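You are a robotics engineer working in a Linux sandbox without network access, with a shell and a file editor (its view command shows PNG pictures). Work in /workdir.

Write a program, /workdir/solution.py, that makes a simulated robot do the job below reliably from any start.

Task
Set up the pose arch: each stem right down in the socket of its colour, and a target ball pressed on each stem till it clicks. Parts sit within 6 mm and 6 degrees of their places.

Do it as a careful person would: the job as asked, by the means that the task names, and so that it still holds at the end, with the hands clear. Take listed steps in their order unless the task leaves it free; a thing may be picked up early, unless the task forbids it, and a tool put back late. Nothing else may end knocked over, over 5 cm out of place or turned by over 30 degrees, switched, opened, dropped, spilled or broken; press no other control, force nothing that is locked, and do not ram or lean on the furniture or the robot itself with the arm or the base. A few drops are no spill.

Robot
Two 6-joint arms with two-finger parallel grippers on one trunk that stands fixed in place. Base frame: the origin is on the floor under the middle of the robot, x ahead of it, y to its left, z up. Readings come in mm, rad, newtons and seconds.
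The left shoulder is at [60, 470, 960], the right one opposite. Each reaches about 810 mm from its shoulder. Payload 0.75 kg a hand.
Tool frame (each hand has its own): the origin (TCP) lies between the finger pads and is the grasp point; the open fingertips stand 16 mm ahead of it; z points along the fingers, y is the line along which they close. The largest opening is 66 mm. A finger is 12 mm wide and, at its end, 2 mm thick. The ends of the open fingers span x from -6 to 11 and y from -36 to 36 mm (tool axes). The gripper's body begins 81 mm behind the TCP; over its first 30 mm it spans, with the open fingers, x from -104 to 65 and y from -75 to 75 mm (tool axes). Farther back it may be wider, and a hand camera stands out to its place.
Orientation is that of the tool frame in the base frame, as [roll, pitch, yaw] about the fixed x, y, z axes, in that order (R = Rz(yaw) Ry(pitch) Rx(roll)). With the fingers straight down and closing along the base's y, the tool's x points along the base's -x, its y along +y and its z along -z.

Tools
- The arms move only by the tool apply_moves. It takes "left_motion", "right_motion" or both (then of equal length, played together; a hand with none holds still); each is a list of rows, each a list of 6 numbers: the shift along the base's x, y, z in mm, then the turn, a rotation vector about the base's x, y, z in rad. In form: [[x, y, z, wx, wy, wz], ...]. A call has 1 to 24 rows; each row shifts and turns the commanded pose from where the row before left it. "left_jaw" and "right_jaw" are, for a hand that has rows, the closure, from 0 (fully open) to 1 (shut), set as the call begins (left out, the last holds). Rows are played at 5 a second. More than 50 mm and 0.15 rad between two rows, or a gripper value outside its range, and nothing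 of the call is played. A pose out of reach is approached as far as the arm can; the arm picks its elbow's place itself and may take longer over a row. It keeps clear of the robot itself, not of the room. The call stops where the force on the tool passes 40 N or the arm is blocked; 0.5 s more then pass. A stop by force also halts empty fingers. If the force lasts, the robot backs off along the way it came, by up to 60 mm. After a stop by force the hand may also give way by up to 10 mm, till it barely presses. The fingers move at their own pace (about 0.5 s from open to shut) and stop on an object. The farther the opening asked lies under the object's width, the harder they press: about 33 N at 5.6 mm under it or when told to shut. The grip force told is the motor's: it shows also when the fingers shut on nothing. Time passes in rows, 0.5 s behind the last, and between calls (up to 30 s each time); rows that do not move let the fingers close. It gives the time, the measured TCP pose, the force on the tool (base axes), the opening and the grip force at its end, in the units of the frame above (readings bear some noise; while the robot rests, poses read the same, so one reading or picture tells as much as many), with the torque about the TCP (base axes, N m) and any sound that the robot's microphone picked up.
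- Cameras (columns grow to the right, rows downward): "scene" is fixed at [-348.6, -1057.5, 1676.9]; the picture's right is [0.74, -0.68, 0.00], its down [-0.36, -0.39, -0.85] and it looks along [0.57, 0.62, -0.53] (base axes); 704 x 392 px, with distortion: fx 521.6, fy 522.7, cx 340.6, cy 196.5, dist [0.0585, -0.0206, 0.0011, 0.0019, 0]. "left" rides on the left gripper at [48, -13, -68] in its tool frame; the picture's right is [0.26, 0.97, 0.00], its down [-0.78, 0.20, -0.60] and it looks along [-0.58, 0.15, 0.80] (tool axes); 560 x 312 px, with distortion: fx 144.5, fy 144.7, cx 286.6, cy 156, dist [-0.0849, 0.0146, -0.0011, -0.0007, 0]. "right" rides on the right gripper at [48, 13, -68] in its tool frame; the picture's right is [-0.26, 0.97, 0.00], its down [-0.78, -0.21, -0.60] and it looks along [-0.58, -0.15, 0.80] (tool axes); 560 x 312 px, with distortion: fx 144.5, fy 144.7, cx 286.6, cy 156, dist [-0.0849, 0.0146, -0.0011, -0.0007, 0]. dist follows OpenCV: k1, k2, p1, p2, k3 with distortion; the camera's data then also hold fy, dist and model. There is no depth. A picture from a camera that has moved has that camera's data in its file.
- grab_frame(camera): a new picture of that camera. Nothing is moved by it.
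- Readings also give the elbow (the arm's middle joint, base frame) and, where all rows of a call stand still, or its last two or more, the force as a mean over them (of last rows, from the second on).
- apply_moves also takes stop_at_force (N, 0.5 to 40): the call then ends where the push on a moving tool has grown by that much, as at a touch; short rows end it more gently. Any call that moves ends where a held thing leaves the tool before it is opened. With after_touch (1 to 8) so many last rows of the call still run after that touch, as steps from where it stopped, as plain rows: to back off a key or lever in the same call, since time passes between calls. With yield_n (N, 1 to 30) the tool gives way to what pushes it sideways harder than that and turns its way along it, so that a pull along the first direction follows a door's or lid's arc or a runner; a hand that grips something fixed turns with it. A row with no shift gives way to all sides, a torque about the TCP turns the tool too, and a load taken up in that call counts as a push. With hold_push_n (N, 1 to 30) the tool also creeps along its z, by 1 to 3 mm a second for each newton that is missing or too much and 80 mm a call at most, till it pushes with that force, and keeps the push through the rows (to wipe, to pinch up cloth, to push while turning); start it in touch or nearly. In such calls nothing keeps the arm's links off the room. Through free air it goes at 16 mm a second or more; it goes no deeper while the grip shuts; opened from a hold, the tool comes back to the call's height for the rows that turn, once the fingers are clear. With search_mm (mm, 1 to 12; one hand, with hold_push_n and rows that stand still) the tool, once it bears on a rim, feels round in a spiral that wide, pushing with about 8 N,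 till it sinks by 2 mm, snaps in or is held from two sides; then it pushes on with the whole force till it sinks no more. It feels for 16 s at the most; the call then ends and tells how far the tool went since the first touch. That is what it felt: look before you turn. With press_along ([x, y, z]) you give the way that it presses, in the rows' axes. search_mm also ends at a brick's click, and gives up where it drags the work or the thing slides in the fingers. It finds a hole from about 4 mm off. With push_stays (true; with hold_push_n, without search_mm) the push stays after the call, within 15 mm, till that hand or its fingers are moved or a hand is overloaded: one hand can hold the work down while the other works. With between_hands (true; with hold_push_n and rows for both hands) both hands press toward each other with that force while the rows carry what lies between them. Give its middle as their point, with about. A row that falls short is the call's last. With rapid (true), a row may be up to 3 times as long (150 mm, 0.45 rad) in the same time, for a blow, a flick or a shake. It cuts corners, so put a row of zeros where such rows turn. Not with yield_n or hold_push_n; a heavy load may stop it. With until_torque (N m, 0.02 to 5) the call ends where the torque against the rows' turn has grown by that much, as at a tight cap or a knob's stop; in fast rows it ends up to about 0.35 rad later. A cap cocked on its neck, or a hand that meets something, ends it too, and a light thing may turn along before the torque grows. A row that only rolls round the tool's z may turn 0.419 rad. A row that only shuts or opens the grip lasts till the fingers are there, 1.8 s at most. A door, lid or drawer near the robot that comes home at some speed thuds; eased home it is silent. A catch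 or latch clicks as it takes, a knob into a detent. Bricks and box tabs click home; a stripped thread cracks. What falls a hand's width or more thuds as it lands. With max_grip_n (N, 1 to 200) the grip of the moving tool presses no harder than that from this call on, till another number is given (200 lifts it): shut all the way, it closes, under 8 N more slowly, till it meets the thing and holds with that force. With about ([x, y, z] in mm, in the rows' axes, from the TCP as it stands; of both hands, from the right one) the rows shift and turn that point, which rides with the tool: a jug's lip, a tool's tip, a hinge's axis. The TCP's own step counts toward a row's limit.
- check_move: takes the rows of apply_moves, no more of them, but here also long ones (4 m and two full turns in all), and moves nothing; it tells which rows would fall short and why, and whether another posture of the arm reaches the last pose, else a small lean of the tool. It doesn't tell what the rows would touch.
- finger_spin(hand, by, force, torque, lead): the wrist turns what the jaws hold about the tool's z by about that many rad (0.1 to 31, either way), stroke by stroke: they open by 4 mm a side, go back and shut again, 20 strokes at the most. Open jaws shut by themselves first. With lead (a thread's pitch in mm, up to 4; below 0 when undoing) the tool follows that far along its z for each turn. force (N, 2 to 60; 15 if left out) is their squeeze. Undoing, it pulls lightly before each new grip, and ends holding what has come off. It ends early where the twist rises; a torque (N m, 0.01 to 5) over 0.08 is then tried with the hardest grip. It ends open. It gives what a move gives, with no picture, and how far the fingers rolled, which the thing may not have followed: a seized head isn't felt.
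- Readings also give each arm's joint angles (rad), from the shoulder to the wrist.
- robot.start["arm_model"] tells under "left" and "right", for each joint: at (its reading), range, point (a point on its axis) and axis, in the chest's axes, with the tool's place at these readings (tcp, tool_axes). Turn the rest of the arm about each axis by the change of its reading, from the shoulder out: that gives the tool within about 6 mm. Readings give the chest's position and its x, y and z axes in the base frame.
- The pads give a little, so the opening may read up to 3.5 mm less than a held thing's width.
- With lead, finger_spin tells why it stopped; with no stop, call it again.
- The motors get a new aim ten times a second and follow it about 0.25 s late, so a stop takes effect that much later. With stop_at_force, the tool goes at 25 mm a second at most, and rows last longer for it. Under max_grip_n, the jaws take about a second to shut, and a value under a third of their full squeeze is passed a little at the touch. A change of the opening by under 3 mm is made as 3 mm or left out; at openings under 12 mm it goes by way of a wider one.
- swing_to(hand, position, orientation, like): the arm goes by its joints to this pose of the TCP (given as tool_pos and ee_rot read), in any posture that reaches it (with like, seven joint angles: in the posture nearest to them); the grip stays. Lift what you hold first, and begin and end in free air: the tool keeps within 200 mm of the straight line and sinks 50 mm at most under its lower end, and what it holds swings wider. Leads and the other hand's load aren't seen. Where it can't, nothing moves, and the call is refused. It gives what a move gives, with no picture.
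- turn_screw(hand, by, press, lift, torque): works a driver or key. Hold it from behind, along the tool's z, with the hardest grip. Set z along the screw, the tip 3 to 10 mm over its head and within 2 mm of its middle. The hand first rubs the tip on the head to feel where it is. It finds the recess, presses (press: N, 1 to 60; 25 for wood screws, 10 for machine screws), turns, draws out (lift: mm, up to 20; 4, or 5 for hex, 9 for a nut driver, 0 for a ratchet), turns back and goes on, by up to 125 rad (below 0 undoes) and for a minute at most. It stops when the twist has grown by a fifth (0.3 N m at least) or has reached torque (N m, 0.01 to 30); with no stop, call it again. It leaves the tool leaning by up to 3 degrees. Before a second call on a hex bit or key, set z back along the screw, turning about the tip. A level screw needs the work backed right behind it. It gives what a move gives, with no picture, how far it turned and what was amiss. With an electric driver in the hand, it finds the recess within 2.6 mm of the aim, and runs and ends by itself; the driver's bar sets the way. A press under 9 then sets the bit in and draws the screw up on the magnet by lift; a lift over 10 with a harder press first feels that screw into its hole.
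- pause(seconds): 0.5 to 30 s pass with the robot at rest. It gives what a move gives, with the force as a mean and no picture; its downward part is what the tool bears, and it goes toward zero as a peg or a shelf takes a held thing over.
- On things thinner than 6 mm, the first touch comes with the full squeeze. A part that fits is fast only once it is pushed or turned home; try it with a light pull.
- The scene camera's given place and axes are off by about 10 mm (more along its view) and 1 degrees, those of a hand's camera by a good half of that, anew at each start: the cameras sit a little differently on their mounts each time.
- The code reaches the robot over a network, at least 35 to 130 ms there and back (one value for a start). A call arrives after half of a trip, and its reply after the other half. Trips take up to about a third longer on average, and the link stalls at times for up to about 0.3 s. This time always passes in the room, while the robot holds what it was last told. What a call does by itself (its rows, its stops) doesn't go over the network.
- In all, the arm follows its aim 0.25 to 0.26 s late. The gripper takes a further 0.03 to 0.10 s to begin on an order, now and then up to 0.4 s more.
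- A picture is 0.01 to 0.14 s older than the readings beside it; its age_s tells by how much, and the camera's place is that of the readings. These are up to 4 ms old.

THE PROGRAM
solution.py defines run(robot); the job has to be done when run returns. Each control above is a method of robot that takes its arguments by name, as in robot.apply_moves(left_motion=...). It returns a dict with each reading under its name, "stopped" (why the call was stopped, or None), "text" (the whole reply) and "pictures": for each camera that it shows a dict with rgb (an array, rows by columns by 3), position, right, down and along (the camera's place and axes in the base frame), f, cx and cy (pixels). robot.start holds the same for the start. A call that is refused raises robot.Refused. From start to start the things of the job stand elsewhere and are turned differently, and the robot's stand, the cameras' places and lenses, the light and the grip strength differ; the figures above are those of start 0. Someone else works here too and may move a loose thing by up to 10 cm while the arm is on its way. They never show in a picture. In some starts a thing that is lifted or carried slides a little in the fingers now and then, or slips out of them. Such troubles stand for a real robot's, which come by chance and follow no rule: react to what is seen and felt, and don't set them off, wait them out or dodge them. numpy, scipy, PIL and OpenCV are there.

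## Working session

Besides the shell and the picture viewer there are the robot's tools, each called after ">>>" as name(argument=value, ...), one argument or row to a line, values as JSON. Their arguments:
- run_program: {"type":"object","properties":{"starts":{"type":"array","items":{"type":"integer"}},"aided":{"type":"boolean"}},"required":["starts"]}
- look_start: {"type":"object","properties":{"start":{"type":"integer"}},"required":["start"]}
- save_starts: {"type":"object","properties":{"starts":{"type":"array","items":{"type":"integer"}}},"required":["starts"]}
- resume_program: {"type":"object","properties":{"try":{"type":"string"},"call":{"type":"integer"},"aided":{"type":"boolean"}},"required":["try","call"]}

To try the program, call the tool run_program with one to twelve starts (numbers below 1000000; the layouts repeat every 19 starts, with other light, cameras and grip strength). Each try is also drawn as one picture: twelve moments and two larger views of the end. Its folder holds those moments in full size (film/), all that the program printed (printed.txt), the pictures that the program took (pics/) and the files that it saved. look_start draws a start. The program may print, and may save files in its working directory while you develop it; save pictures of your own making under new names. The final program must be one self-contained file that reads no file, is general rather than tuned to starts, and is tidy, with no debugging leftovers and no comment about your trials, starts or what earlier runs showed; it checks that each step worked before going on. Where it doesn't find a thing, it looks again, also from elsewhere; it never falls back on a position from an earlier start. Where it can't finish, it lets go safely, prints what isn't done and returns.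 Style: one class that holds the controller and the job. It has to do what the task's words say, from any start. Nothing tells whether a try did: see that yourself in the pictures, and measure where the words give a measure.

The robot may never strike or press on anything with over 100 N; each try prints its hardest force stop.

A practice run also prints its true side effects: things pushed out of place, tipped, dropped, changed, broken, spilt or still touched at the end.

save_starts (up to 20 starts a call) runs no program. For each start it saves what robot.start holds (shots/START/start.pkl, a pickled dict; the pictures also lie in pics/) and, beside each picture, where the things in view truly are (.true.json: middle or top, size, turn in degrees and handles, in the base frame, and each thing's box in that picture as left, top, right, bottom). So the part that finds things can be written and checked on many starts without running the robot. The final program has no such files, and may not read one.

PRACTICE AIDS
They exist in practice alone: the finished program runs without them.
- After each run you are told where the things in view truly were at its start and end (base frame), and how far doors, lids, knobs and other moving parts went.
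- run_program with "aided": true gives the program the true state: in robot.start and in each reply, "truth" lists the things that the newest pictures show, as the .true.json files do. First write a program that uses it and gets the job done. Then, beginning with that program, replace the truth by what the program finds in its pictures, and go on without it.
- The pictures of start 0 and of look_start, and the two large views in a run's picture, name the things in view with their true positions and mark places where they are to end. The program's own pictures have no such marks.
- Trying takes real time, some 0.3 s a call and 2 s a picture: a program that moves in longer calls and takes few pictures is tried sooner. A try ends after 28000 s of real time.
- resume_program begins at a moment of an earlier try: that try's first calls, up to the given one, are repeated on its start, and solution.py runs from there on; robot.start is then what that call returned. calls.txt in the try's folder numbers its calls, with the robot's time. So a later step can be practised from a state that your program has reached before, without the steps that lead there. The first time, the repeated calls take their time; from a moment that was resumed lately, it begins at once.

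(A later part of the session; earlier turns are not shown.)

```bash
cd /workdir && cat src/c_arm.py
```

```text
# -------------------------------------------------------------------------------- the job

class PoseArchJob:
    """Drives both arms and sets up the arch."""

    BACK, RAISE = 45.0, 46.0  # how far a hand stands back from a part, and how far it lifts it

    def __init__(self, robot):
        self.robot, self.reading = robot, robot.start
        self.arms = {}
        for hand in SIDES:
            picture, camera = robot.start["pictures"][hand], np.eye(4)
            camera[:3, :3] = Rotation.from_matrix(np.c_[picture["right"], picture["down"], picture["along"]]).as_matrix()
            camera[:3, 3] = picture["position"]
            self.arms[hand] = Record(aim=self.read_pose(hand), offsets=np.zeros(6), bias=np.zeros((2, 6)),
                                     mount=inv(self.read_pose(hand)) @ camera, mount_step=np.zeros(6),
                                     cast=colour_cast([picture]), synced=False, load=None, grip=None)
        self.table = TABLE
        self.arch = Record(solids=arch_solids(), pose=None)
        self.rack = Record(solids=rack_solids(), pose=None)
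        self.platform = Record(solids=[solid(box((-400, 190), 1600, (0, 835)))], pose=np.eye(4))
        self.plate = Record(solids=[solid(np.vstack([PLATE_TOP, PLATE_TOP * (1, 1, 0)]), "plain")], pose=None)
        self.leaflet = Record(solids=[solid(np.vstack([box((-10, 210), 440, (0,)), box((130, 210), 440, (275,))]))], pose=None)
        self.stems = {colour: new_stem(colour) for colour in STEM_LENGTH}
        self.balls = []
        self.sightings = []
        self.snaps = self.balls_gone = 0
        self.last_seen = None

    # --- the state of the arms

    def read_pose(self, hand):
        pose = shift(*self.reading[hand + "_tool_pos"])
        pose[:3, :3] = Rotation.from_euler("xyz", self.reading[hand + "_ee_rot"]).as_matrix()
        return pose

    def joints(self, hand):
        signs = (-1, 1, 1, -1, 1, -1) if hand == "left" else 1
        return nearest_posture(hand, self.read_pose(hand), np.delete(self.reading[hand + "_joint angles"], 2) * signs)

    def links(self, hand, q):
        return links(hand, q + self.arms[hand].offsets)

    def postures(self, hand, poses):
        return postures(hand, poses) - self.arms[hand].offsets

    def tool(self, hand):
        """Where the tool truly is."""
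        return self.links(hand, self.joints(hand)).tool

    def width(self, hand):
        return self.reading[hand + "_width"]

    def bears(self, hand):
        """Whether the hand rests on something; friction alone doesn't read as this much force upward."""
        return self.reading[hand + "_contact_force"][2] > 9

    def carried(self, hand):
        """The pose of the hand's load."""
        return self.tool(hand) @ self.arms[hand].grip

    def obstacles(self, skip=()):
        things = [self.platform, self.arch, self.rack, self.plate, self.leaflet, *self.stems.values(), *self.balls]
        held = [arm.load for arm in self.arms.values()]
        return [thing for thing in things if thing.pose is not None and not among(thing, [*skip, *held])]

    def room(self, hand, q, width, skip=(), table=True):
        """The clearance of the arm and its load in each posture, from everything but the skipped things."""
        arm, load = self.links(hand, q), self.arms[hand].load
        points, needs = hand_points(width)
        if load is not None and not among(load, skip):
            points = np.vstack([points, carry(self.arms[hand].grip, load.hull)])
            needs = np.r_[needs, np.zeros(len(load.hull))]
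        behind = carry(arm.tool, [0, 0, -130] * np.ones((1, 3)))[:, 0]
        limbs = np.r_[np.linspace(arm.points[:, 2], arm.points[:, 3], 8), np.linspace(arm.points[:, 3], behind, 3)]
        points = np.concatenate([carry(arm.tool, points), limbs.swapaxes(0, 1)], 1)
        free = points[..., 2].ravel() - self.table + (0 if table else 10)
        for thing in self.obstacles(skip):
            local = carry(inv(thing.pose), points.reshape(-1, 3))
            for body in thing.solids:
                free = np.minimum(free, distances(local, body, 80))
        return (free.reshape(len(q), -1) - np.r_[needs, np.full(len(limbs), 50)]).min(1)

    # --- moving

    def order(self, side, aim, control, **arguments):
        """Calls a control that takes the commanded pose of this side's hand to the aim."""
        arm = self.arms[side]
        try:
            self.reading = control(**arguments)
        except self.robot.Refused as refusal:
            raise Setback("the %s arm refused: %s" % (side, refusal))
        self.snaps += any(line.startswith("heard") and ("snap" in line or "click" in line)
                          for line in self.reading["text"].splitlines())
        arm.aim = aim
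        if self.reading["stopped"]:
            arm.aim, arm.synced = self.read_pose(side), False
            raise Setback("the %s arm %s" % (side, self.reading["stopped"]))

    def play(self, hand, aims, **options):
        """Sends commanded poses, one a row."""
        arm = self.arms[hand]
        for first in range(0, len(aims), 24):
            poses = np.concatenate([[arm.aim], aims[first:first + 24]])
            rows = np.c_[np.diff(poses[:, :3, 3], axis=0), to_step(poses[1:] @ inv(poses[:-1]))[:, 3:]]
            self.order(hand, poses[-1], self.robot.apply_moves, **{hand + "_motion": rows.tolist()}, **options)

    def lead(self, hand, q, ways):
        """How far the command has to be ahead of joints that go these ways (1, -1, or 0 to stay)."""
        load, (back, forth) = weight(hand, q), self.arms[hand].bias
        return (ways * (JOINT_PLAY + JOINT_PLAY_LOADED * np.abs(load) + (forth - back) / 2)
                - JOINT_SAG * load + (forth + back) / 2)

    def follow(self, hand, path, force=None):
        """Takes the joints through these postures, one a row, making up for their sag and friction.

        With a force (a vector, N) the command also leads by what it takes to push so at the pads.
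        """
        start, path = self.joints(hand), np.array([*path, path[-1]])
        ways, way, last = [], np.zeros(6), start
        for q in path:
            moves = np.abs(q - last) * JOINT_LEVER > 0.2
            way, last = np.where(moves, np.sign(q - last), way), np.where(moves, q, last)
            ways.append(way)
        command = path + self.lead(hand, path, np.array(ways))
        if force is not None:
            arm = self.links(hand, path)
            levers = np.cross(arm.axes, carry(arm.tool, [[PAD_X, 0, 9]]) - arm.points) / 1000
            command += levers @ force / JOINT_STIFFNESS
        self.play(hand, self.in_rows(hand, links(hand, np.clip(command, JOINT_MIN + 0.01, JOINT_MAX - 0.01)).tool))
        q = self.joints(hand)
        if force is None and self.arms[hand].synced and not self.bears(hand) and np.abs(q - path[-1]).max() < 0.04:
            for row, direction in enumerate((-1, 1)):
                moved = (way == direction) & ((q - start) * direction > 0.002)
                self.arms[hand].bias[row] += moved * (path[-1] - q) * (0.5, 0.5, 0.3, 0.2, 0.2, 0.2)

    def in_rows(self, hand, aims):
        """The same aims, with more in between wherever one row would be too long."""
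        rows = [self.arms[hand].aim]
        for aim in aims:
            last = rows[-1]
            step = to_step(inv(last) @ aim)
            count = int(max(norm(step[:3]) / 49, norm(step[3:]) / 0.148)) + 1
            rows += [last @ from_step(step * k / count) for k in range(1, count)] + [aim]
        return np.array(rows[1:])

    def between(self, hand, start, end, mm=35.0):
        """Postures from start to end by the joints, slow at both ends."""
        tools = self.links(hand, np.linspace(start, end, 9)).tool
        steps = to_step(inv(tools[:-1]) @ tools[1:])
        count = 8 * max(norm(steps[:, :3], axis=1).max() / mm, norm(steps[:, 3:], axis=1).max() / 0.12)
        pace = np.ones(int(max(count, np.abs(end - start).max() / 0.16)) + 2)
        pace[[0, -1]] = 0.4
        return start + np.outer(np.cumsum(pace) / pace.sum(), end - start)

    def route(self, hand, goal):
        """The postures of a way to the goal that keeps clear of everything known."""
        start, shoulder = self.joints(hand), np.array([0, 1, 0, 0, 0, 0])
        detours = [[start - up * shoulder] * (up > 0) + [goal - down * shoulder] * (down > 0)
                   for up, down in sorted(product((0, 0.15, 0.3, 0.55), repeat=2), key=sum)]
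        detours += [[start - 0.3 * shoulder, self.home(hand), goal - 0.3 * shoulder]]
        best = (0, None)
        for detour in detours:
            stops = [start, *detour, goal]
            path = np.vstack([start] + [self.between(hand, a, b, 15) for a, b in zip(stops, stops[1:])])
            room = self.room(hand, path, self.width(hand))
            gone = np.r_[0, np.cumsum(np.abs(np.diff(path, axis=0)) @ JOINT_LEVER)]
            wanted = np.minimum(22, np.minimum(room[0] + 0.1 * gone, room[-1] + 0.1 * (gone[-1] - gone)) - 2)
            margin = 12 + (room - wanted).min()
            if margin >= 12:
                return stops[1:]
            if margin > best[0] and room.min() >= min(room[0], room[-1], 6) - 1:
                best = margin, stops[1:]
        if best[1] is None:
            raise Setback("the %s arm has no clear way" % hand)
        return best[1]

    def swing(self, hand, q):
        """Goes by the joints, which alone can take the wrist through its straight position."""
        pose = links(hand, q + self.lead(hand, q[None], 0)[0]).tool
        signs = (-1, 1, 1, -1, 1, -1) if hand == "left" else 1
        self.order(hand, pose, self.robot.swing_to, hand=hand, position=pose[:3, 3].tolist(),
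                   orientation=Rotation.from_matrix(pose[:3, :3]).as_euler("xyz").tolist(),
                   like=np.insert(q * signs, 2, 0).tolist())
        self.arms[hand].synced = True

    def travel(self, hand, goal):
        """Moves to a posture through free air, after getting the other arm out of the way."""
        other = "left" if hand == "right" else "right"
        if np.abs(self.joints(other) - self.home(other)).max() > 0.15:
            self.go(other, self.home(other))
        self.go(hand, goal)

    def go(self, hand, goal):
        stops = [self.joints(hand), *self.route(hand, goal)]
        path = np.vstack([self.between(hand, a, b) for a, b in zip(stops, stops[1:])])
        straight = np.abs(path[:, 4]) < 0.18
        for stretch in np.split(np.arange(len(path)), np.flatnonzero(np.diff(straight)) + 1):
            if straight[stretch[0]]:
                for row in [*stretch[3::4], min(stretch[-1] + 1, len(path) - 1)]:
                    self.swing(hand, path[row])
            else:
                self.follow(hand, path[stretch])
        if not self.arms[hand].synced or np.abs(self.joints(hand) - goal).max() > 0.15:
            self.swing(hand, goal)

    def home(self, hand):
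        return postures(hand, shift(340, 520 * SIDES[hand], 1040) @ DOWN)[0]

    def line(self, hand, pose, mm=12.0):
        """The postures on a straight line from here to a true pose of the tool."""
        here, q, path = self.tool(hand), self.joints(hand), []
        step = to_step(inv(here) @ pose)
        count = int(max(norm(step[:3]) / mm, norm(step[3:]) / 0.08)) + 1
        for k in range(1, count + 1):
            both = self.postures(hand, here @ from_step(step * k / count))
            nearer = both[np.argmin(np.abs(both - q).sum(1))]
            if ease(nearer) < -0.12 or min(*nearer - JOINT_MIN, *JOINT_MAX - nearer) < 0 or np.abs(nearer - q).max() > 0.6:
                raise Setback("the %s arm can't follow the line" % hand)
            q = nearer
            path.append(q)
        return path

    def move(self, hand, pose, within=None, mm=12.0):
        """Moves the tool in a straight line; with within (mm), corrects it till it is that close or touches down."""
        self.follow(hand, self.line(hand, pose, mm))
        for attempt in range(8 if within else 0):
            error = to_step(inv(self.tool(hand)) @ pose)
            if norm(error[:3]) + 30 * norm(error[3:]) < within * (1 + 0.15 * attempt) or self.bears(hand):
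                break
            self.follow(hand, self.line(hand, pose))

    def bring(self, hand, pose, **how):
        """Moves the load in a straight line to a pose."""
        self.move(hand, pose @ inv(self.arms[hand].grip), **how)

    def jaws(self, hand, width):
        """Opens or shuts the fingers with the arm at rest."""
        q = self.joints(hand)[None]
        rest = links(hand, q + self.lead(hand, q, 0)).tool
        self.play(hand, self.in_rows(hand, np.repeat(rest, 4, 0)), **{hand + "_jaw": 1 - width / WIDEST})

    # --- looking

    def look(self, hand):
        picture = self.robot.grab_frame(camera=hand)["pictures"][hand]
        view = develop(picture, self.tool(hand) @ self.mount(hand), self.arms[hand].cast)
        view.hand, view.joints, view.width, view.picture = hand, self.joints(hand), self.width(hand), picture
        view.unmasked = mask_out(view, [Record(solids=finger_solids(view.width), pose=self.tool(hand))])
        return view

    def look_from_sides(self, hand, tool):
        """Pictures from either side of a pose of the tool, as far out as there is room."""
        views = []
        for side in (1, -1):
            for sideways in (32, 18):
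                with suppress(Setback):
                    path = self.line(hand, tool @ shift(y=side * sideways))
                    if self.room(hand, np.array(path), self.width(hand)).min() > 4:
                        self.follow(hand, path)
                        views.append(self.look(hand))
                        break
        return views

    def mount(self, hand):
        return from_step(self.arms[hand].mount_step) @ self.arms[hand].mount

    def blockers(self, view, skip=()):
        """All that may hide something from this camera."""
        arm, tool = self.arms[view.hand], view.pose @ inv(self.mount(view.hand))
        things = [Record(solids=finger_solids(view.width), pose=tool)]
        if arm.load is not None and not among(arm.load, skip):
            things.append(placed(arm.load, tool @ arm.grip))
        return things + self.obstacles(skip)

    def sights(self, views, *skip):
        return [(view, self.blockers(view, skip)) for view in views]

    def viewpoint(self, hand, point, distance, toward=(0, 0, -1), spin=None):
        """A clear posture whose camera has the point above the fingertips, looking about this way."""
        ahead = self.mount(hand)[:3, 3] + distance * unit(np.array([-0.12, 0, 1]))
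        turns = np.array([turn("z", heading) @ turn("y", -tilt) @ turn("z", roll - heading) @ DOWN
                          for heading in range(0, 360, 20) for tilt in (0, 15, 30, 45, 60, 75) for roll in range(0, 360, 30)])
        tools = shift(*point) @ turns @ shift(*-ahead)
        q = self.postures(hand, tools)
        merit = (np.minimum(ease(q), 0.2) - np.radians(angle(tools[:, :3, 2], np.array(toward, float)))[:, None]
                 - 0.15 * np.abs(q - self.joints(hand)).sum(2))
        if spin is not None:
            merit -= np.radians(angle(tools[:, :3, 0], np.array(spin, float)))[:, None]
        q = q[ease(q) > 0][np.argsort(-merit[ease(q) > 0])]
        for first in range(0, min(len(q), 300), 20):
            clear = self.room(hand, q[first:first + 20], self.width(hand)) > 22
            if clear.any():
                return q[first + np.argmax(clear)]
        return None

    # --- calibration

    def calibrate_mount(self, hand, views):
        """Finds how the camera sits on the hand from the outline of the open fingers; tells if that worked."""
        arm = self.arms[hand]
        images = [view.picture["rgb"] / np.percentile(view.picture["rgb"], 80) for view in views]
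        arm.cast = colour_cast([view.picture for view in views])
        view = develop({**views[0].picture, "rgb": 75 * (np.max(images, 0) + np.mean(images, 0))}, arm.mount, arm.cast)
        fingers, tips, fits = Record(solids=finger_solids(views[0].width), pose=np.eye(4)), shift(z=5), []
        for depth in (0, -12, 12):
            start = search([(view, [])], placed(fingers, shift(-0.5 * depth, 0, depth)), tips, spread(6, 0.3))
            fits.append(fit([(view, [])], placed(fingers, shift(*start[:3, 3])), tips, spread(5, 0.25)))
        best = max(fits, key=lambda found: found.share)
        if best.share > 0.7:
            arm.mount = inv(best.pose) @ arm.mount
        return best.share > 0.7

    def dressed(self, fixture):
        """A fixture together with the stems that are taken to stand in it."""
        if fixture is not self.rack:
            return fixture
        extra = [solid(carry(rack_cup(colour), body.corners), body.look)
                 for colour, stem in self.stems.items() if stem.state == "racked" for body in stem.solids]
        return Record(solids=fixture.solids + extra, pose=fixture.pose)

    def sight(self, view, fixture, doubt, starts=None):
        """Fits a fixture to a picture and keeps the result for the calibration."""
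        model = self.dressed(fixture)
        racked = [stem for stem in self.stems.values() if stem.state == "racked"] * (fixture is self.rack)
        fits = [match(self.sights([view], fixture, *racked), placed(model, pose), view.pose, doubt)
                for pose in ([fixture.pose] if starts is None else starts)]
        best = max(fits, key=lambda found: found.share, default=None)
        if best is None or best.share < 0.5 or best.count < 50:
            return None
        covariance = inv(best.information + np.diag(spread(30, 10) ** -2.0)) + np.diag(spread(0.7, 0.2) ** 2)
        self.sightings.append(Record(hand=view.hand, joints=view.joints, fixture=fixture, seen=inv(view.pose) @ best.pose,
                                     weights=np.linalg.cholesky(inv(covariance)).T))
        if fixture.pose is None:
            fixture.pose = best.pose
        return best

    def adjust(self):
        """Finds the joint offsets, camera mounts and fixture poses that explain all sightings best."""
        fixtures = [fixture for fixture in (self.arch, self.rack, self.plate) if fixture.pose is not None]
        doubt = np.r_[np.tile(np.r_[np.radians([1, 1, 1, 3, 3, 3]), spread(0.3, 0.4)], 2), 5]

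        def unpack(x):
            for k, arm in enumerate(self.arms.values()):
                arm.offsets, arm.mount_step = x[12 * k:12 * k + 6], x[12 * k + 6:12 * k + 12]
            self.table = TABLE + x[24]
            for fixture, (px, py, yaw) in zip(fixtures, x[25:].reshape(-1, 3)):
                fixture.pose = shift(px, py, self.table) @ turn("z", yaw)

        def errors(x):
            unpack(x)
            parts = [x[:25] / doubt]
            for hand in SIDES:
                these = [s for s in self.sightings if s.hand == hand]
                if these:
                    cameras = self.links(hand, np.array([s.joints for s in these])).tool @ self.mount(hand)
                    steps = to_step(inv(cameras) @ [s.fixture.pose for s in these] @ inv([s.seen for s in these]))
                    parts.append((np.array([s.weights for s in these]) @ steps[..., None]).ravel())
            return np.concatenate(parts)

        start = np.concatenate([*(np.r_[arm.offsets, arm.mount_step] for arm in self.arms.values()), [self.table - TABLE],
                                *([*f.pose[:2, 3], np.degrees(to_step(f.pose)[5])] for f in fixtures)])
        scale = np.r_[doubt, np.ones(3 * len(fixtures))]
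        unpack(least_squares(errors, start, loss="soft_l1", f_scale=2, x_scale=scale, max_nfev=20).x)
        for colour, stem in self.stems.items():
            if stem.state == "racked" and self.rack.pose is not None:
                stem.pose = self.rack.pose @ rack_cup(colour)

    def refresh(self, view):
        """Develops an earlier picture again, with the calibration as it now is."""
        pose = self.links(view.hand, view.joints).tool @ self.mount(view.hand)
        vars(view).update(vars(develop(view.picture, pose, self.arms[view.hand].cast)))
        return view

    def find_leaflet(self, views):
        poses = np.array([self.arch.pose @ shift(x, y) @ turn("z", yaw) for x in range(70, 240, 10)
                          for y in range(-200, 201, 15) for yaw in range(-28, 29, 4)])
        self.leaflet.pose = best_placement(views, poses, LEAFLET_FACE, lambda view: view.colours["pale"])[0]
        print("leaflet", to_step(inv(self.arch.pose) @ self.leaflet.pose) * S6)  # DBG

    def find_plate(self, view):
        poses = np.array([self.arch.pose @ shift(x, y) @ turn("z", yaw) for x in range(-200, -79, 5)
                          for y in range(-360, -199, 5) for yaw in (-8, -4, 0, 4, 8)])
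        pose, merit = best_placement([view], poses, PLATE_TOP, lambda view: -view.grey)
        if merit > 0.22:
            self.sight(view, self.plate, spread(4, 1.5), [pose])
        print("plate", to_step(inv(self.arch.pose) @ pose) * S6, merit)  # DBG

    def get_bearings(self, hand):
        """Looks from one group of stations after another till the hand has seen the fixtures. Gives the pictures."""
        side, views = SIDES[hand], []
        for stations in STATIONS:
            for x, y, z, tilt, yaw in stations:
                self.travel(hand, postures(hand, shift(x, side * y, z) @ turn("z", side * yaw) @ turn("y", -tilt) @ DOWN)[0])
                views.append(self.look(hand))
            if self.calibrate_mount(hand, views):
                for view, fixture in product(views[-len(stations):], (self.arch, self.rack)):
                    self.sight(self.refresh(view), fixture, spread(8, 2.5), fixture_candidates(view, self.dressed(fixture)))
            if self.arch.pose is not None and self.rack.pose is not None and sum(s.hand == hand for s in self.sightings) > 1:
                self.adjust()
                return views
        raise Setback("the %s camera doesn't show the arch and the rack" % hand)

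    def survey(self):
        """Finds what stands on the table, and calibrates both arms on the things that are screwed down."""
        for hand in SIDES:
            self.go(hand, self.home(hand))
        views = []
        for hand, side in SIDES.items():
            views += self.get_bearings(hand)
            if self.leaflet.pose is None:
                self.find_leaflet([self.refresh(view) for view in views])
            for toward, spin in (((1, -side, -1.2), (0, 0, -1)), ((1, 0.3 * side, -1), (0, 0, -1)), ((0.3, -side, -1.5), (-1, 0, 0))):
                posture = self.viewpoint(hand, carry(self.arch.pose, [0, 50 * side, 60]), 230, toward, spin)
                if posture is not None:
                    self.travel(hand, posture)
                    views.append(self.look(hand))
                    for fixture in (self.arch, self.rack):
                        self.sight(views[-1], fixture, spread(4, 1.5))
                    self.adjust()
        self.find_leaflet([self.refresh(view) for view in views])
        self.last_seen = carry(self.arch.pose, [-100, -250, 0])
        for view in self.sweep(self.last_seen, 6):
            self.find_plate(view)
            self.adjust()
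            self.notice_balls(self.refresh(view))
```

```bash
cd /workdir && cat src/b_vis.py; cat src/z_fault.py src/z_dev.py
```

```text
# --------------------------------------------------------------------------------- vision

def colour_cast(pictures):
    """The tint of the brighter half of these pictures, which is the table's."""
    smooth = np.vstack([cv2.GaussianBlur(picture["rgb"].astype(np.float32), (0, 0), 1.0) for picture in pictures])
    grey = smooth.mean(2)
    bright = (grey >= np.median(grey)) & (grey < 245)
    return np.median(smooth[bright] / (grey[bright, None] + 1e-3), axis=0)


def develop(picture, pose, cast):
    """A white-balanced picture with its lens, its camera's pose and a map of each colour."""
    image = picture["rgb"].astype(np.float32) / cast
    hue, saturation, value = cv2.split(cv2.cvtColor(cv2.GaussianBlur(image, (0, 0), 0.7) / 255, cv2.COLOR_RGB2HSV))
    coloured = np.clip((saturation * value / (value + 0.047) - 0.17) / 0.15, 0, 1)
    colours = {name: coloured * np.clip((30 - np.abs((hue - centre + 180) % 360 - 180)) / 10, 0, 1)
               for name, centre in HUES.items()}
    smooth = cv2.GaussianBlur(image, (0, 0), 1.0)
    grey = smooth.mean(2)
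    level = np.percentile(grey, 80)
    colours["dark"] = np.clip(2.5 - 4 * grey / level, 0, 1)
    # The balls are a shade warmer than the table, on their shaded side too.
    warmth = (smooth[..., 0] - smooth[..., 2]) / np.maximum(grey, 0.85 * level) / 0.05
    colours["pale"] = np.maximum(np.clip(warmth, 0, 1), picture["rgb"].max(2) > 247) * (1 - coloured)
    return Record(image=image, grey=image.mean(2) / level, colours=colours, pose=pose, size=np.array(grey.shape[::-1]),
                  focal=np.array([picture["f"], picture["fy"]]), centre=np.array([picture["cx"], picture["cy"]]),
                  lens=np.array(picture["dist"], float))


def project(view, points):
    local = (points - view.pose[:3, 3]) @ view.pose[:3, :3]
    depth = np.maximum(local[..., 2], 1.0)
    x, y = local[..., 0] / depth, local[..., 1] / depth
    k1, k2, p1, p2 = view.lens[:4]
    r2 = x * x + y * y
    gain = 1 + r2 * (k1 + r2 * k2)
    return view.centre + view.focal * np.stack([x * gain + 2 * p1 * x * y + p2 * (r2 + 2 * x * x),
                                                y * gain + p1 * (r2 + 2 * y * y) + 2 * p2 * x * y], -1)


def rays(view, pixels):
    matrix = np.array([[view.focal[0], 0, view.centre[0]], [0, view.focal[1], view.centre[1]], [0, 0, 1]])
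    flat = cv2.undistortPointsIter(np.asarray(pixels, float).reshape(-1, 1, 2), matrix, view.lens,
                                   None, None, (3, 50, 1e-6))[:, 0]
    return unit(np.c_[flat, np.ones(len(flat))]) @ view.pose[:3, :3].T


def in_frame(view, pixels, margin=3):
    return ((pixels > margin) & (pixels < view.size - 1 - margin)).all(-1)


def sample(layer, pixels):
    """The values of a picture or a map at fractional pixels."""
    flat = np.clip(pixels, -9, 9999).reshape(-1, 2).astype(np.float32)
    grid = np.resize(flat, (len(flat) // 1024 + 1, 1024, 2)) if len(flat) else np.zeros((1, 1, 2), np.float32)
    values = cv2.remap(layer, grid, None, cv2.INTER_CUBIC, borderMode=cv2.BORDER_REPLICATE)
    return values.reshape((-1,) + layer.shape[2:])[:len(flat)].reshape(pixels.shape[:-1] + layer.shape[2:])


def hidden(view, points, things):
    """Which points lie behind, or inside, one of these things."""
    covered = np.zeros(len(points), bool)
    for thing in things:
        back = inv(thing.pose)
        local, eye = carry(back, points), carry(back, view.pose[:3, 3])
        sight = unit(local - eye)
        for body in thing.solids:
            near = norm(np.cross(sight, body.centre - eye), axis=1) < body.radius
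            if near.any():
                height = local[near] @ body.planes[:, :3].T + body.planes[:, 3] + 0.3
                rate = (eye - local[near]) @ body.planes[:, :3].T
                crossing = -height / np.where(rate == 0, 1e-9, rate)
                enters = np.where(rate < 0, crossing, 0).max(1)
                covered[near] |= np.maximum(enters, 0) < np.minimum(np.where(rate >= 0, crossing, 1).min(1), 1)
    return covered


def outline(view, thing, blockers, spacing=2.5):
    """Points on the edges of a thing that the camera sees, and the way across each edge in the picture."""
    eye = carry(inv(thing.pose), view.pose[:3, 3])
    rows = []
    for number, body in enumerate(thing.solids):
        if body.look:
            facing = ((eye - body.ends[:, :1]) * body.normals).sum(2) > 0
            rim = facing[:, 0] != facing[:, 1]
            crease = facing.all(1) & (body.normals.prod(1).sum(1) < 0.9) & (body.look != "dark")
            sight = unit(body.ends - eye)
            length = (rim | crease) * np.radians(angle(sight[:, 0], sight[:, 1])) * view.focal[0] / spacing
            total = np.cumsum(length)
            marks = np.arange(0.5, total[-1])
            edge = np.searchsorted(total, marks)
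            along = body.ends[edge, 1] - body.ends[edge, 0]
            point = body.ends[edge, 1] - along * ((total[edge] - marks) / length[edge])[:, None]
            rows.append(np.c_[point, unit(along), body.normals[edge].sum(1), rim[edge], np.full(len(edge), number)])
    rows = np.vstack(rows)
    rows = rows[in_frame(view, project(view, carry(thing.pose, rows[:, :3])))]
    rows = rows[~hidden(view, carry(thing.pose, rows[:, :3]), [thing] + blockers)]
    pixels, ahead, outside = (project(view, carry(thing.pose, rows[:, :3] + 0.1 * way))
                              for way in (0, rows[:, 3:6], rows[:, 6:9]))
    across = unit(ahead - pixels)[:, ::-1] * (1, -1)
    across *= np.where(((outside - pixels) * across).sum(1) < 0, -1, 1)[:, None]
    # Edges that run side by side within the blur can't be told apart.
    i, j = cKDTree(pixels).query_pairs(3.5, output_type="ndarray").T
    apart = np.abs(((pixels[i] - pixels[j]) * across[i]).sum(1))
    twins = (np.abs((across[i] * across[j]).sum(1)) > 0.97) & (apart > 0.6) & (apart < 2.7)
    keep = ~np.isin(np.arange(len(rows)), np.r_[i[twins], j[twins]])
    part = rows[keep, 10].astype(int)
    return Record(points=rows[keep, :3], pixels=pixels[keep], across=across[keep], rim=rows[keep, 9] > 0, part=part,
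                  looks=np.array([body.look or "" for body in thing.solids])[part])


def find_edges(view, marks, reach):
    """For each point of an outline, the nearest fitting edge in the picture and how much it counts."""
    offsets = np.arange(-reach - 2.5, reach + 2.6, 0.5)
    line = marks.pixels[:, None] + offsets[:, None] * marks.across[:, None]
    sideways = (marks.across[:, ::-1] * (1, -1))[:, None]
    profile = np.maximum(sum(sample(view.image, line + k * sideways) for k in (-1, 0, 1)) / 3, 0)
    slope = 2 * gaussian_filter1d(profile, 1.2, axis=1, order=1)
    strength = norm(slope, axis=2)
    peak = (strength >= np.roll(strength, 1, 1)) & (strength > np.roll(strength, -1, 1)) & (np.abs(offsets) <= reach)
    merit = peak * (strength > 3) * np.minimum(strength, 25) ** 0.7 * np.exp(-2 * (offsets / reach) ** 2)
    merit[marks.looks == "dark"] *= slope[marks.looks == "dark"].sum(2) > 12
    for colour in set(marks.looks) & set(HUES):
        these = marks.looks == colour
        painted = sample(view.colours[colour], line[these]) > 0.5
        merit[these] *= np.roll(painted, 4, 1) & (np.roll(painted, -5, 1) != marks.rim[these, None])
    row, column = np.arange(len(line)), np.clip(merit.argmax(1), 2, len(offsets) - 3)
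    worth = (merit.max(1, initial=0) > 0) * np.minimum(strength[row, column] / 12, 1)
    # Blur mixes light, not grey values, so the exact place is taken from the picture without its gamma.
    strength = norm(gaussian_filter1d(profile ** 1.6, 1.2, axis=1, order=1), axis=2)
    column += np.argmax([strength[row, column + k] for k in (-1, 0, 1)], 0) - 1
    before, at, after = (strength[row, column + k] for k in (-1, 0, 1))
    fine = np.clip(0.25 * (before - after) / np.minimum(before - 2 * at + after, -1e-6), -0.5, 0.5)
    return marks.pixels + (offsets[column] + fine)[:, None] * marks.across, worth


def placed(thing, pose):
    return Record(solids=thing.solids, pose=pose)


def search(sights, thing, pivot, doubt):
    """The pose, within about doubt (in the pivot's frame), that best lays a thing on its colours.

    Each of the sights is a picture and the things that may be in the way in it.
    """
    outlines = [(view, outline(view, thing, blockers)) for view, blockers in sights]
    rims = [(view, colour, marks.points[these], marks.across[these]) for view, marks in outlines
            for colour in sorted(set(marks.looks) & set(view.colours)) for these in [(marks.looks == colour) & marks.rim]]
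    mean, width, random = np.zeros(6), doubt, np.random.default_rng(0)
    for blur in (3, 3, 2.5, 2, 1.5, 1.5, 1, 1, 1) if rims else ():
        steps = mean + width * random.normal(size=(250, 6))
        poses = pivot @ from_step(steps) @ inv(pivot) @ thing.pose
        merit = -((steps / doubt) ** 2).sum(1)
        for view, colour, points, across in rims:
            layer = cv2.GaussianBlur(view.colours[colour], (0, 0), blur)
            pixels, across = project(view, carry(poses, points)), (blur + 1) * across
            merit += (sample(layer, pixels - across) - sample(layer, pixels + across)).sum(1) * blur
        best = steps[np.argsort(-merit)[:20]]
        mean, width = best[:10].mean(0), (width + best.std(0)) / 2
    return pivot @ from_step(mean) @ inv(pivot) @ thing.pose


def fit(sights, thing, pivot, doubt, reaches=(5, 4, 3, 2)):
    """Fits a thing's edges to the sights, keeping within about doubt of its pose.

    Gives the pose, the information on it (in the pivot's frame), and for each of the thing's solids
    the number of edge points in sight and the number that met an edge.
    """
    start, total = inv(pivot) @ thing.pose, np.zeros(6)
    for reach in reaches:
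        moved = placed(thing, pivot @ from_step(total) @ start)
        found = [(view, marks, *find_edges(view, marks, reach))
                 for view, marks in ((view, outline(view, moved, blockers)) for view, blockers in sights)]
        for _ in range(3):
            errors, slopes = [], []
            for view, marks, edges, _ in found:
                local = carry(from_step(total) @ start, marks.points)
                error = [((project(view, carry(pivot, local + way)) - edges) * marks.across).sum(1)
                         for way in np.vstack([np.zeros(3), 0.01 * np.eye(3)])]
                slope = (np.array(error[1:]) - error[0]).T / 0.01
                errors.append(error[0])
                slopes.append(np.c_[slope, np.cross(local - total[:3], slope)])
            error, slope, worth = np.concatenate(errors), np.vstack(slopes), np.concatenate([f[3] for f in found])
            weights = worth / (1 + (error / (0.35 * reach)) ** 2) ** 2 / 0.5 ** 2
            information = slope.T @ (slope * weights[:, None])
            total -= np.linalg.solve(information + np.diag(doubt ** -2.0), slope.T @ (weights * error) + total / doubt ** 2)
    part = np.concatenate([f[1].part for f in found])
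    telling = np.concatenate([f[1].rim | (f[1].looks == "plain") for f in found])
    seen, met = (np.bincount(part, telling * w, len(thing.solids)) for w in (1, (worth > 0) & (np.abs(error) < 0.8)))
    return Record(pose=pivot @ from_step(total) @ start, information=information, seen=seen, met=met,
                  count=met.sum(), share=met.sum() / max(seen.sum(), 1))


def match(sights, thing, pivot, doubt):
    """Searches for a thing by its colours, then fits its edges."""
    return fit(sights, placed(thing, search(sights, thing, pivot, doubt)), pivot, doubt)


def fixture_candidates(view, thing, count=4):
    """The likeliest poses on the table of a thing with several colours, facing the robot."""
    places = lattice(range(220, 720, 7), range(-450, 550, 7), 0)[:, :, 0]
    layers = {colour: cv2.GaussianBlur(cv2.dilate(layer, np.ones((3, 3))), (0, 0), 2) for colour, layer in view.colours.items()}
    yaws, merit = np.arange(-40, 41, 8), []
    for yaw in yaws:
        pose = shift(z=TABLE) @ turn("z", yaw)
        merit.append(0)
        for body in thing.solids:
            if body.look in HUES:
                pixels = project(view, places + carry(pose, body.centre + (0, 0, 10)))
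                merit[-1] += sample(layers[body.look], pixels) * in_frame(view, pixels)
    merit = np.array(merit)
    peaks = np.argwhere((merit == maximum_filter(merit, (len(yaws), 7, 7))) & (merit > 1.2))
    peaks = sorted(peaks, key=lambda peak: -merit[tuple(peak)])[:count]
    return [shift(*places[row, column, :2], TABLE) @ turn("z", yaws[k]) for k, row, column in peaks]


def best_placement(views, poses, corners, layer):
    """Of these poses, the one that best lays a flat shape on the high values of a map, and how well."""
    following = np.roll(corners, 1, 0)
    border = np.linspace(corners, following, 12)[1:-1]
    inward, merit = unit(corners.mean(0) - (corners + following) / 2), 0
    for view, margin in product(views, (4, 10)):
        pixels = project(view, carry(poses, np.array([border + margin * inward, border - margin * inward]).reshape(-1, 3)))
        free = (in_frame(view, pixels) & (sample(view.unmasked, pixels) > 0.5)).reshape(len(poses), 2, -1).all(1)
        inner, outer = sample(layer(view), pixels).reshape(len(poses), 2, -1).swapaxes(0, 1)
        merit += ((inner - outer) * free).mean(1) / 2
    return poses[np.argmax(merit)], merit.max()


def painted(view, colour, points, blockers):
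    """For each point, whether the camera has it in sight, and whether it then shows this colour."""
    pixels = project(view, points)
    in_sight = in_frame(view, pixels) & (sample(view.unmasked, pixels) > 0.5)
    in_sight[in_sight] = ~hidden(view, points[in_sight], blockers)
    return in_sight, in_sight & (sample(view.colours[colour], pixels) > 0.5)


def largest_cluster(points, reach):
    """The points within reach of the one that has the most neighbours."""
    if len(points) == 0:
        return points
    crowded = np.argmax(cKDTree(points).query_ball_point(points, reach / 2, return_length=True))
    return points[norm(points - points[crowded], axis=1) < reach]

import sys,pickle,time,builtins,json; sys.path.insert(0,'/workdir/dev')
import devjob
S6=np.array([1,1,1,57.3,57.3,57.3])
_log=open('log.txt','w',buffering=1)
_last=[None]
def print(*a):
    if str(a)==_last[0]: return
    _last[0]=str(a)
    builtins.print(*a,file=_log)
    t=str(a[0])
    if not t.startswith((' ','take','lay','plate','leaflet','t','left','right')) or t.startswith('the') or t.startswith('things'): builtins.print(*[str(x)[:110] for x in a])
devjob.print=print
CFG=json.load(open('/workdir/dev/faults.json'))
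def run(robot):
    rng=np.random.default_rng(int(robot.start['pictures']['scene']['rgb'].sum()))
    class F(devjob.wrap(PoseArchJob,globals())):
        drop=None; left=CFG['most']
        def take(s,part,hand,grip,stops):
            s.drop=None
            if s.left>0 and rng.random()<CFG['drop_stem' if part.colour else 'drop_ball']:
                s.drop=int(rng.integers(2,6) if rng.random()<CFG['early'] else rng.integers(6,45))
            return super().take(part,hand,grip,stops)
        def fetch(s,goal,parts):
            if s.left>0 and parts[0].state=='loose' and rng.random()<CFG['move']:
                p=min(parts,key=lambda part: norm(part.pose[:3,3]-goal.pose[:3,3])); a=rng.random()*6.283; r=rng.uniform(15,100); c=p.pose[:3,3]; s.left-=1
                p.pose=shift(r*np.cos(a),r*np.sin(a))@shift(*c)@turn('z',rng.uniform(-30,30))@shift(*-c)@p.pose
                print('FAULT moved',p.name,round(r),s.calls)
            return super().fetch(goal,parts)
        def play(s,hand,aims,**o):
            arm=s.arms[hand]
            if arm.load is not None and s.drop is not None and not o:
                if len(aims)>s.drop:
                    n,s.drop=s.drop,None; s.left-=1
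                    if n: super().play(hand,aims[:n])
                    print('FAULT drop',arm.load.name,carry(inv(s.arch.pose),carry(s.carried(hand),arm.load.hull.mean(0))).round(),s.calls)
                    super().play(hand,np.repeat(arm.aim[None],3,0),**{hand+'_jaw':1-(arm.load.thickness+10)/66})
                    super().play(hand,np.repeat(arm.aim[None],2,0),**{hand+'_jaw':1})
                    raise Setback('FAULT stop')
                s.drop-=len(aims)
            return super().play(hand,aims,**o)
    J=F(robot)
    try: J.run()
    finally:
        J.save()
        L=open('log.txt').read().split('\n')
        builtins.print('pecks',[int(l.split()[4]) for l in L if 'PECK' in l and ' in ' in l],'misses',sum('PECK' in l and ' miss ' in l for l in L),'takes',sum(l.startswith('take') for l in L))

import sys,pickle,time,builtins; sys.path.insert(0,'/workdir/dev')
import devjob
S6=np.array([1,1,1,57.3,57.3,57.3])
_log=open('log.txt','w',buffering=1)
_last=[None]
def print(*a):
    if str(a)==_last[0]: return
    _last[0]=str(a)
    builtins.print(*a,file=_log)
    t=str(a[0])
    if not t.startswith((' ','take','lay','plate','leaflet','t','left','right')) or t.startswith('the') or t.startswith('things'): builtins.print(*a)
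devjob.print=print
def run(robot):
    J=devjob.wrap(PoseArchJob,globals())(robot)
    try: J.run()
    finally:
        J.save()
        L=open('log.txt').read().split('\n')
        builtins.print('pecks',[int(l.split()[4]) for l in L if 'PECK' in l and ' in ' in l],'misses',sum('PECK' in l and ' miss ' in l for l in L),'takes',sum(l.startswith('take') for l in L),'slid',sum('SLID' in l for l in L))
```

```bash
cd /workdir && cat dev/lib.py dev/devjob.py; ls runs | tail -30; ls runs/032_start383 | head -20
```

```text
import sys,pickle,time; sys.path.insert(0,'/workdir/dev')
import glob,os
src=''.join(open(f).read() for f in ['/workdir/src/a_geo.py','/workdir/src/b_vis.py']+sorted(glob.glob('/workdir/src/b2_*.py'))+['/workdir/src/d_parts.py','/workdir/src/c_arm.py']+sorted(glob.glob('/workdir/src/e_*.py')))
open('/tmp/core.py','w').write(src); sys.path.insert(0,'/tmp')
from core import *
from view import grid,up
np.set_printoptions(precision=2,suppress=True,linewidth=200)
S6=np.array([1,1,1,57.3,57.3,57.3])
def log(run): return pickle.load(open(sorted(glob.glob(f'/workdir/runs/{run}*/log.pkl'),key=len)[0],'rb'))
def view_of(d):
    v=develop(d['picture'],d['pose'],d['cast'] if 'cast' in d else colour_cast([d['picture']])); v.hand=d['hand']; v.width=d['width']; v.tool=d['pose']@inv(d['mount']); v.picture=d['picture']; return v
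def draw(v,things=(),k=2,bx=(130,0,430,220),B=()):
    im=up(v.picture,k,0.7)
    for th in things:
        for u in outline(v,th,list(B)).pixels: cv2.circle(im,tuple(((u+0.5)*k-0.5).round().astype(int)),1 if k>2 else 0,(255,255,0),-1)
    return im[bx[1]*k:bx[3]*k,bx[0]*k:bx[2]*k]
def show(ims,n,f='a'): cv2.imwrite(f'/workdir/v/{f}.png',grid(ims,n))
def job_at(d):
    """A job object with the state logged beside a view."""
    J=PoseArchJob.__new__(PoseArchJob)
    class R: pass
    r=R(); r.start=pickle.load(open(sorted(glob.glob('/workdir/shots/*/start.pkl'))[0],'rb')); J.__init__(r)
    J.table=d['table']; J.arch.pose=d['arch']; J.rack.pose=d['rack']; J.plate.pose=d['arch']@shift(-140,-280); J.leaflet.pose=d['arch']@shift(160,-50)@turn('z',8)
    a=J.arms[d['hand']]; a.offsets=d['offsets']; a.mount=d['mount']; a.cast=d['cast']; a.grip=d['grip']
    J.joints=lambda hand: d['joints'] if hand==d['hand'] else J.home(hand)
    J.width=lambda hand: d['width'] if hand==d['hand'] else 66
    for c in d.get('crowned',()): J.stems[c]=new_stem(c,True)
    for n,s,p in d['things']:
        if n=='ball':
            b=new_ball(np.zeros(3)); b.pose,b.state=p,s; J.balls.append(b)
        else:
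            b=J.stems[n.split()[0]]; b.pose,b.state=p,s
        if s=='held': a.load=b
    return J
import pickle,time,numpy as np
np.set_printoptions(precision=2,suppress=True,linewidth=200)
class Proxy:
    def __init__(s,r,j): s.r=r; s.j=j; s.start=r.start; s.Refused=r.Refused
    def __getattr__(s,n):
        f=getattr(s.r,n)
        def g(**k):
            s.j.calls+=1; o=f(**k); s.j.truth=o.get('truth') or s.j.truth
            extra=[l for l in o['text'].split('\n') if not l.startswith(('time','left','right','chest','taken','stops so far'))]
            if extra: print('   #%d text:'%s.j.calls,' | '.join(extra)[:250])
            return o
        return g
def wrap(C,G):
    class D(C):
        def __init__(s,robot,resume=False):
            s.calls=0; s.truth=robot.start.get('truth'); s.views=[]; s.moves=[]; s.t0=time.time()
            if resume: s.robot=Proxy(robot,s); s.reading=robot.start
            else: super().__init__(Proxy(robot,s))
        def look(s,hand):
            v=super().look(hand); a=s.arms[hand]
            s.views.append(dict(call=s.calls,cast=a.cast,picture=v.picture,pose=v.pose,hand=hand,joints=v.joints,width=v.width,truth=s.truth,mount=s.mount(hand),offsets=a.offsets.copy(),grip=a.grip,load=a.load and a.load.name,arch=s.arch.pose,rack=s.rack.pose,table=s.table,
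                things=[(t.name,t.state,t.pose) for t in [*s.stems.values(),*s.balls]],bias={h:x.bias.copy() for h,x in s.arms.items()},arms={h:dict(vars(x),load=None,bias=x.bias.copy()) for h,x in s.arms.items()},plate=s.plate.pose,leaflet=s.leaflet.pose,crowned={c for c,x in s.stems.items() if x.crowned},by=[f.function for f in __import__('inspect').stack()[1:4]]))
            return v
        def play(s,hand,aims,**o):
            q0=s.joints(hand)
            try: super().play(hand,aims,**o)
            finally:
                q=s.joints(hand); s.moves.append((s.calls,hand,q0,q,G['nearest_posture'](hand,s.arms[hand].aim,q),np.r_[s.reading[hand+'_contact_force'],s.reading[hand+'_wrist_torque']],s.width(hand),__import__('inspect').stack()[2].function))
        def report(s):
            print('t',s.reading['time'],'real',round(time.time()-s.t0),'calls',s.calls,'table',round(s.table,1),'arch',G['to_step'](s.arch.pose)*[1,1,1,57,57,57],'rack-arch',G['to_step'](np.linalg.inv(s.arch.pose)@s.rack.pose)*[1,1,1,57,57,57])
            for h,a in s.arms.items():
                E=np.array([x.weights@G['to_step'](np.linalg.inv(s.links(h,x.joints).tool@s.mount(h))@x.fixture.pose@np.linalg.inv(x.seen)) for x in s.sightings if x.hand==h])
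                print(h,'off',np.degrees(a.offsets),'mount',s.mount(h)[:3,3],a.mount_step*[1,1,1,57,57,57],'n',len(E),'chi',np.sqrt((E**2).mean(1)).round(1)[-12:],'bias',1000*a.bias.ravel().round(4))
        def dump(s,name,**extra):
            print('DUMP',name,'at call',s.calls)
            pickle.dump(({k:v for k,v in vars(s).items() if k not in ('robot','views','moves','t0')},extra),open(name+'.pkl','wb'))
        def load(s,path):
            d,extra=pickle.load(open(path,'rb')); r=s.reading; vars(s).update(d); s.reading=r; return extra
        def save(s): pickle.dump((s.views,s.moves),open('log.pkl','wb'))
    return D

def resume(C,G,robot,run,call):
    import glob
    V,M=pickle.load(open(f'/workdir/runs/{run}/log.pkl','rb')); d=[v for v in V if v['call']==call][0]
    class R: pass
    r=R(); r.start=pickle.load(open(sorted(glob.glob('/workdir/shots/*/start.pkl'))[0],'rb')); r.Refused=robot.Refused
    J=wrap(C,G)(r); J.robot.r=robot; J.calls=call
    J.table=d['table']; J.arch.pose=d['arch']; J.rack.pose=d['rack']; shift=G['shift']
    J.plate.pose=d.get('plate',d['arch']@shift(-140,-280)); J.leaflet.pose=d.get('leaflet',d['arch']@shift(160,-50))
    for c in d.get('crowned',()): J.stems[c]=G['new_stem'](c,True)
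    for h,a in J.arms.items():
        e=[v for v in V if v['call']<=call and v['hand']==h][-1]
        a.offsets,a.mount,a.cast,a.grip,a.synced=e['offsets'],e['mount'],e['cast'],e['grip'],True
        a.aim=G['links'](h,[m for m in M if m[0]<=call and m[1]==h][-1][4]).tool
        if 'arms' in d: vars(a).update(d['arms'][h])
    for n,s,p in d['things']:
        if n=='ball': b=G['new_ball'](np.zeros(3)); J.balls.append(b)
        else: b=J.stems[n.split()[0]]
        b.pose,b.state=p,s
        if s=='held': J.arms[d['hand']].load=b
    J.last_seen=d['arch'][:3,3]
    J.reading=robot.pause(seconds=0.5)
    return J,d
024_start1
025_start1
026_start1
027_start1
028_start1
028_start4
029_start12
029_start15
029_start16
029_start17
029_start5
030_start1003
030_start1009
031_start190
031_start193
031_start196
031_start197
031_start198
031_start199
031_start200
031_start201
031_start203
031_start204
031_start208
032_start380
032_start381
032_start383
032_start385
032_start389
032_start392
calls.txt
film
film.png
log.pkl
log.txt
pics
printed.txt
solution.py
```

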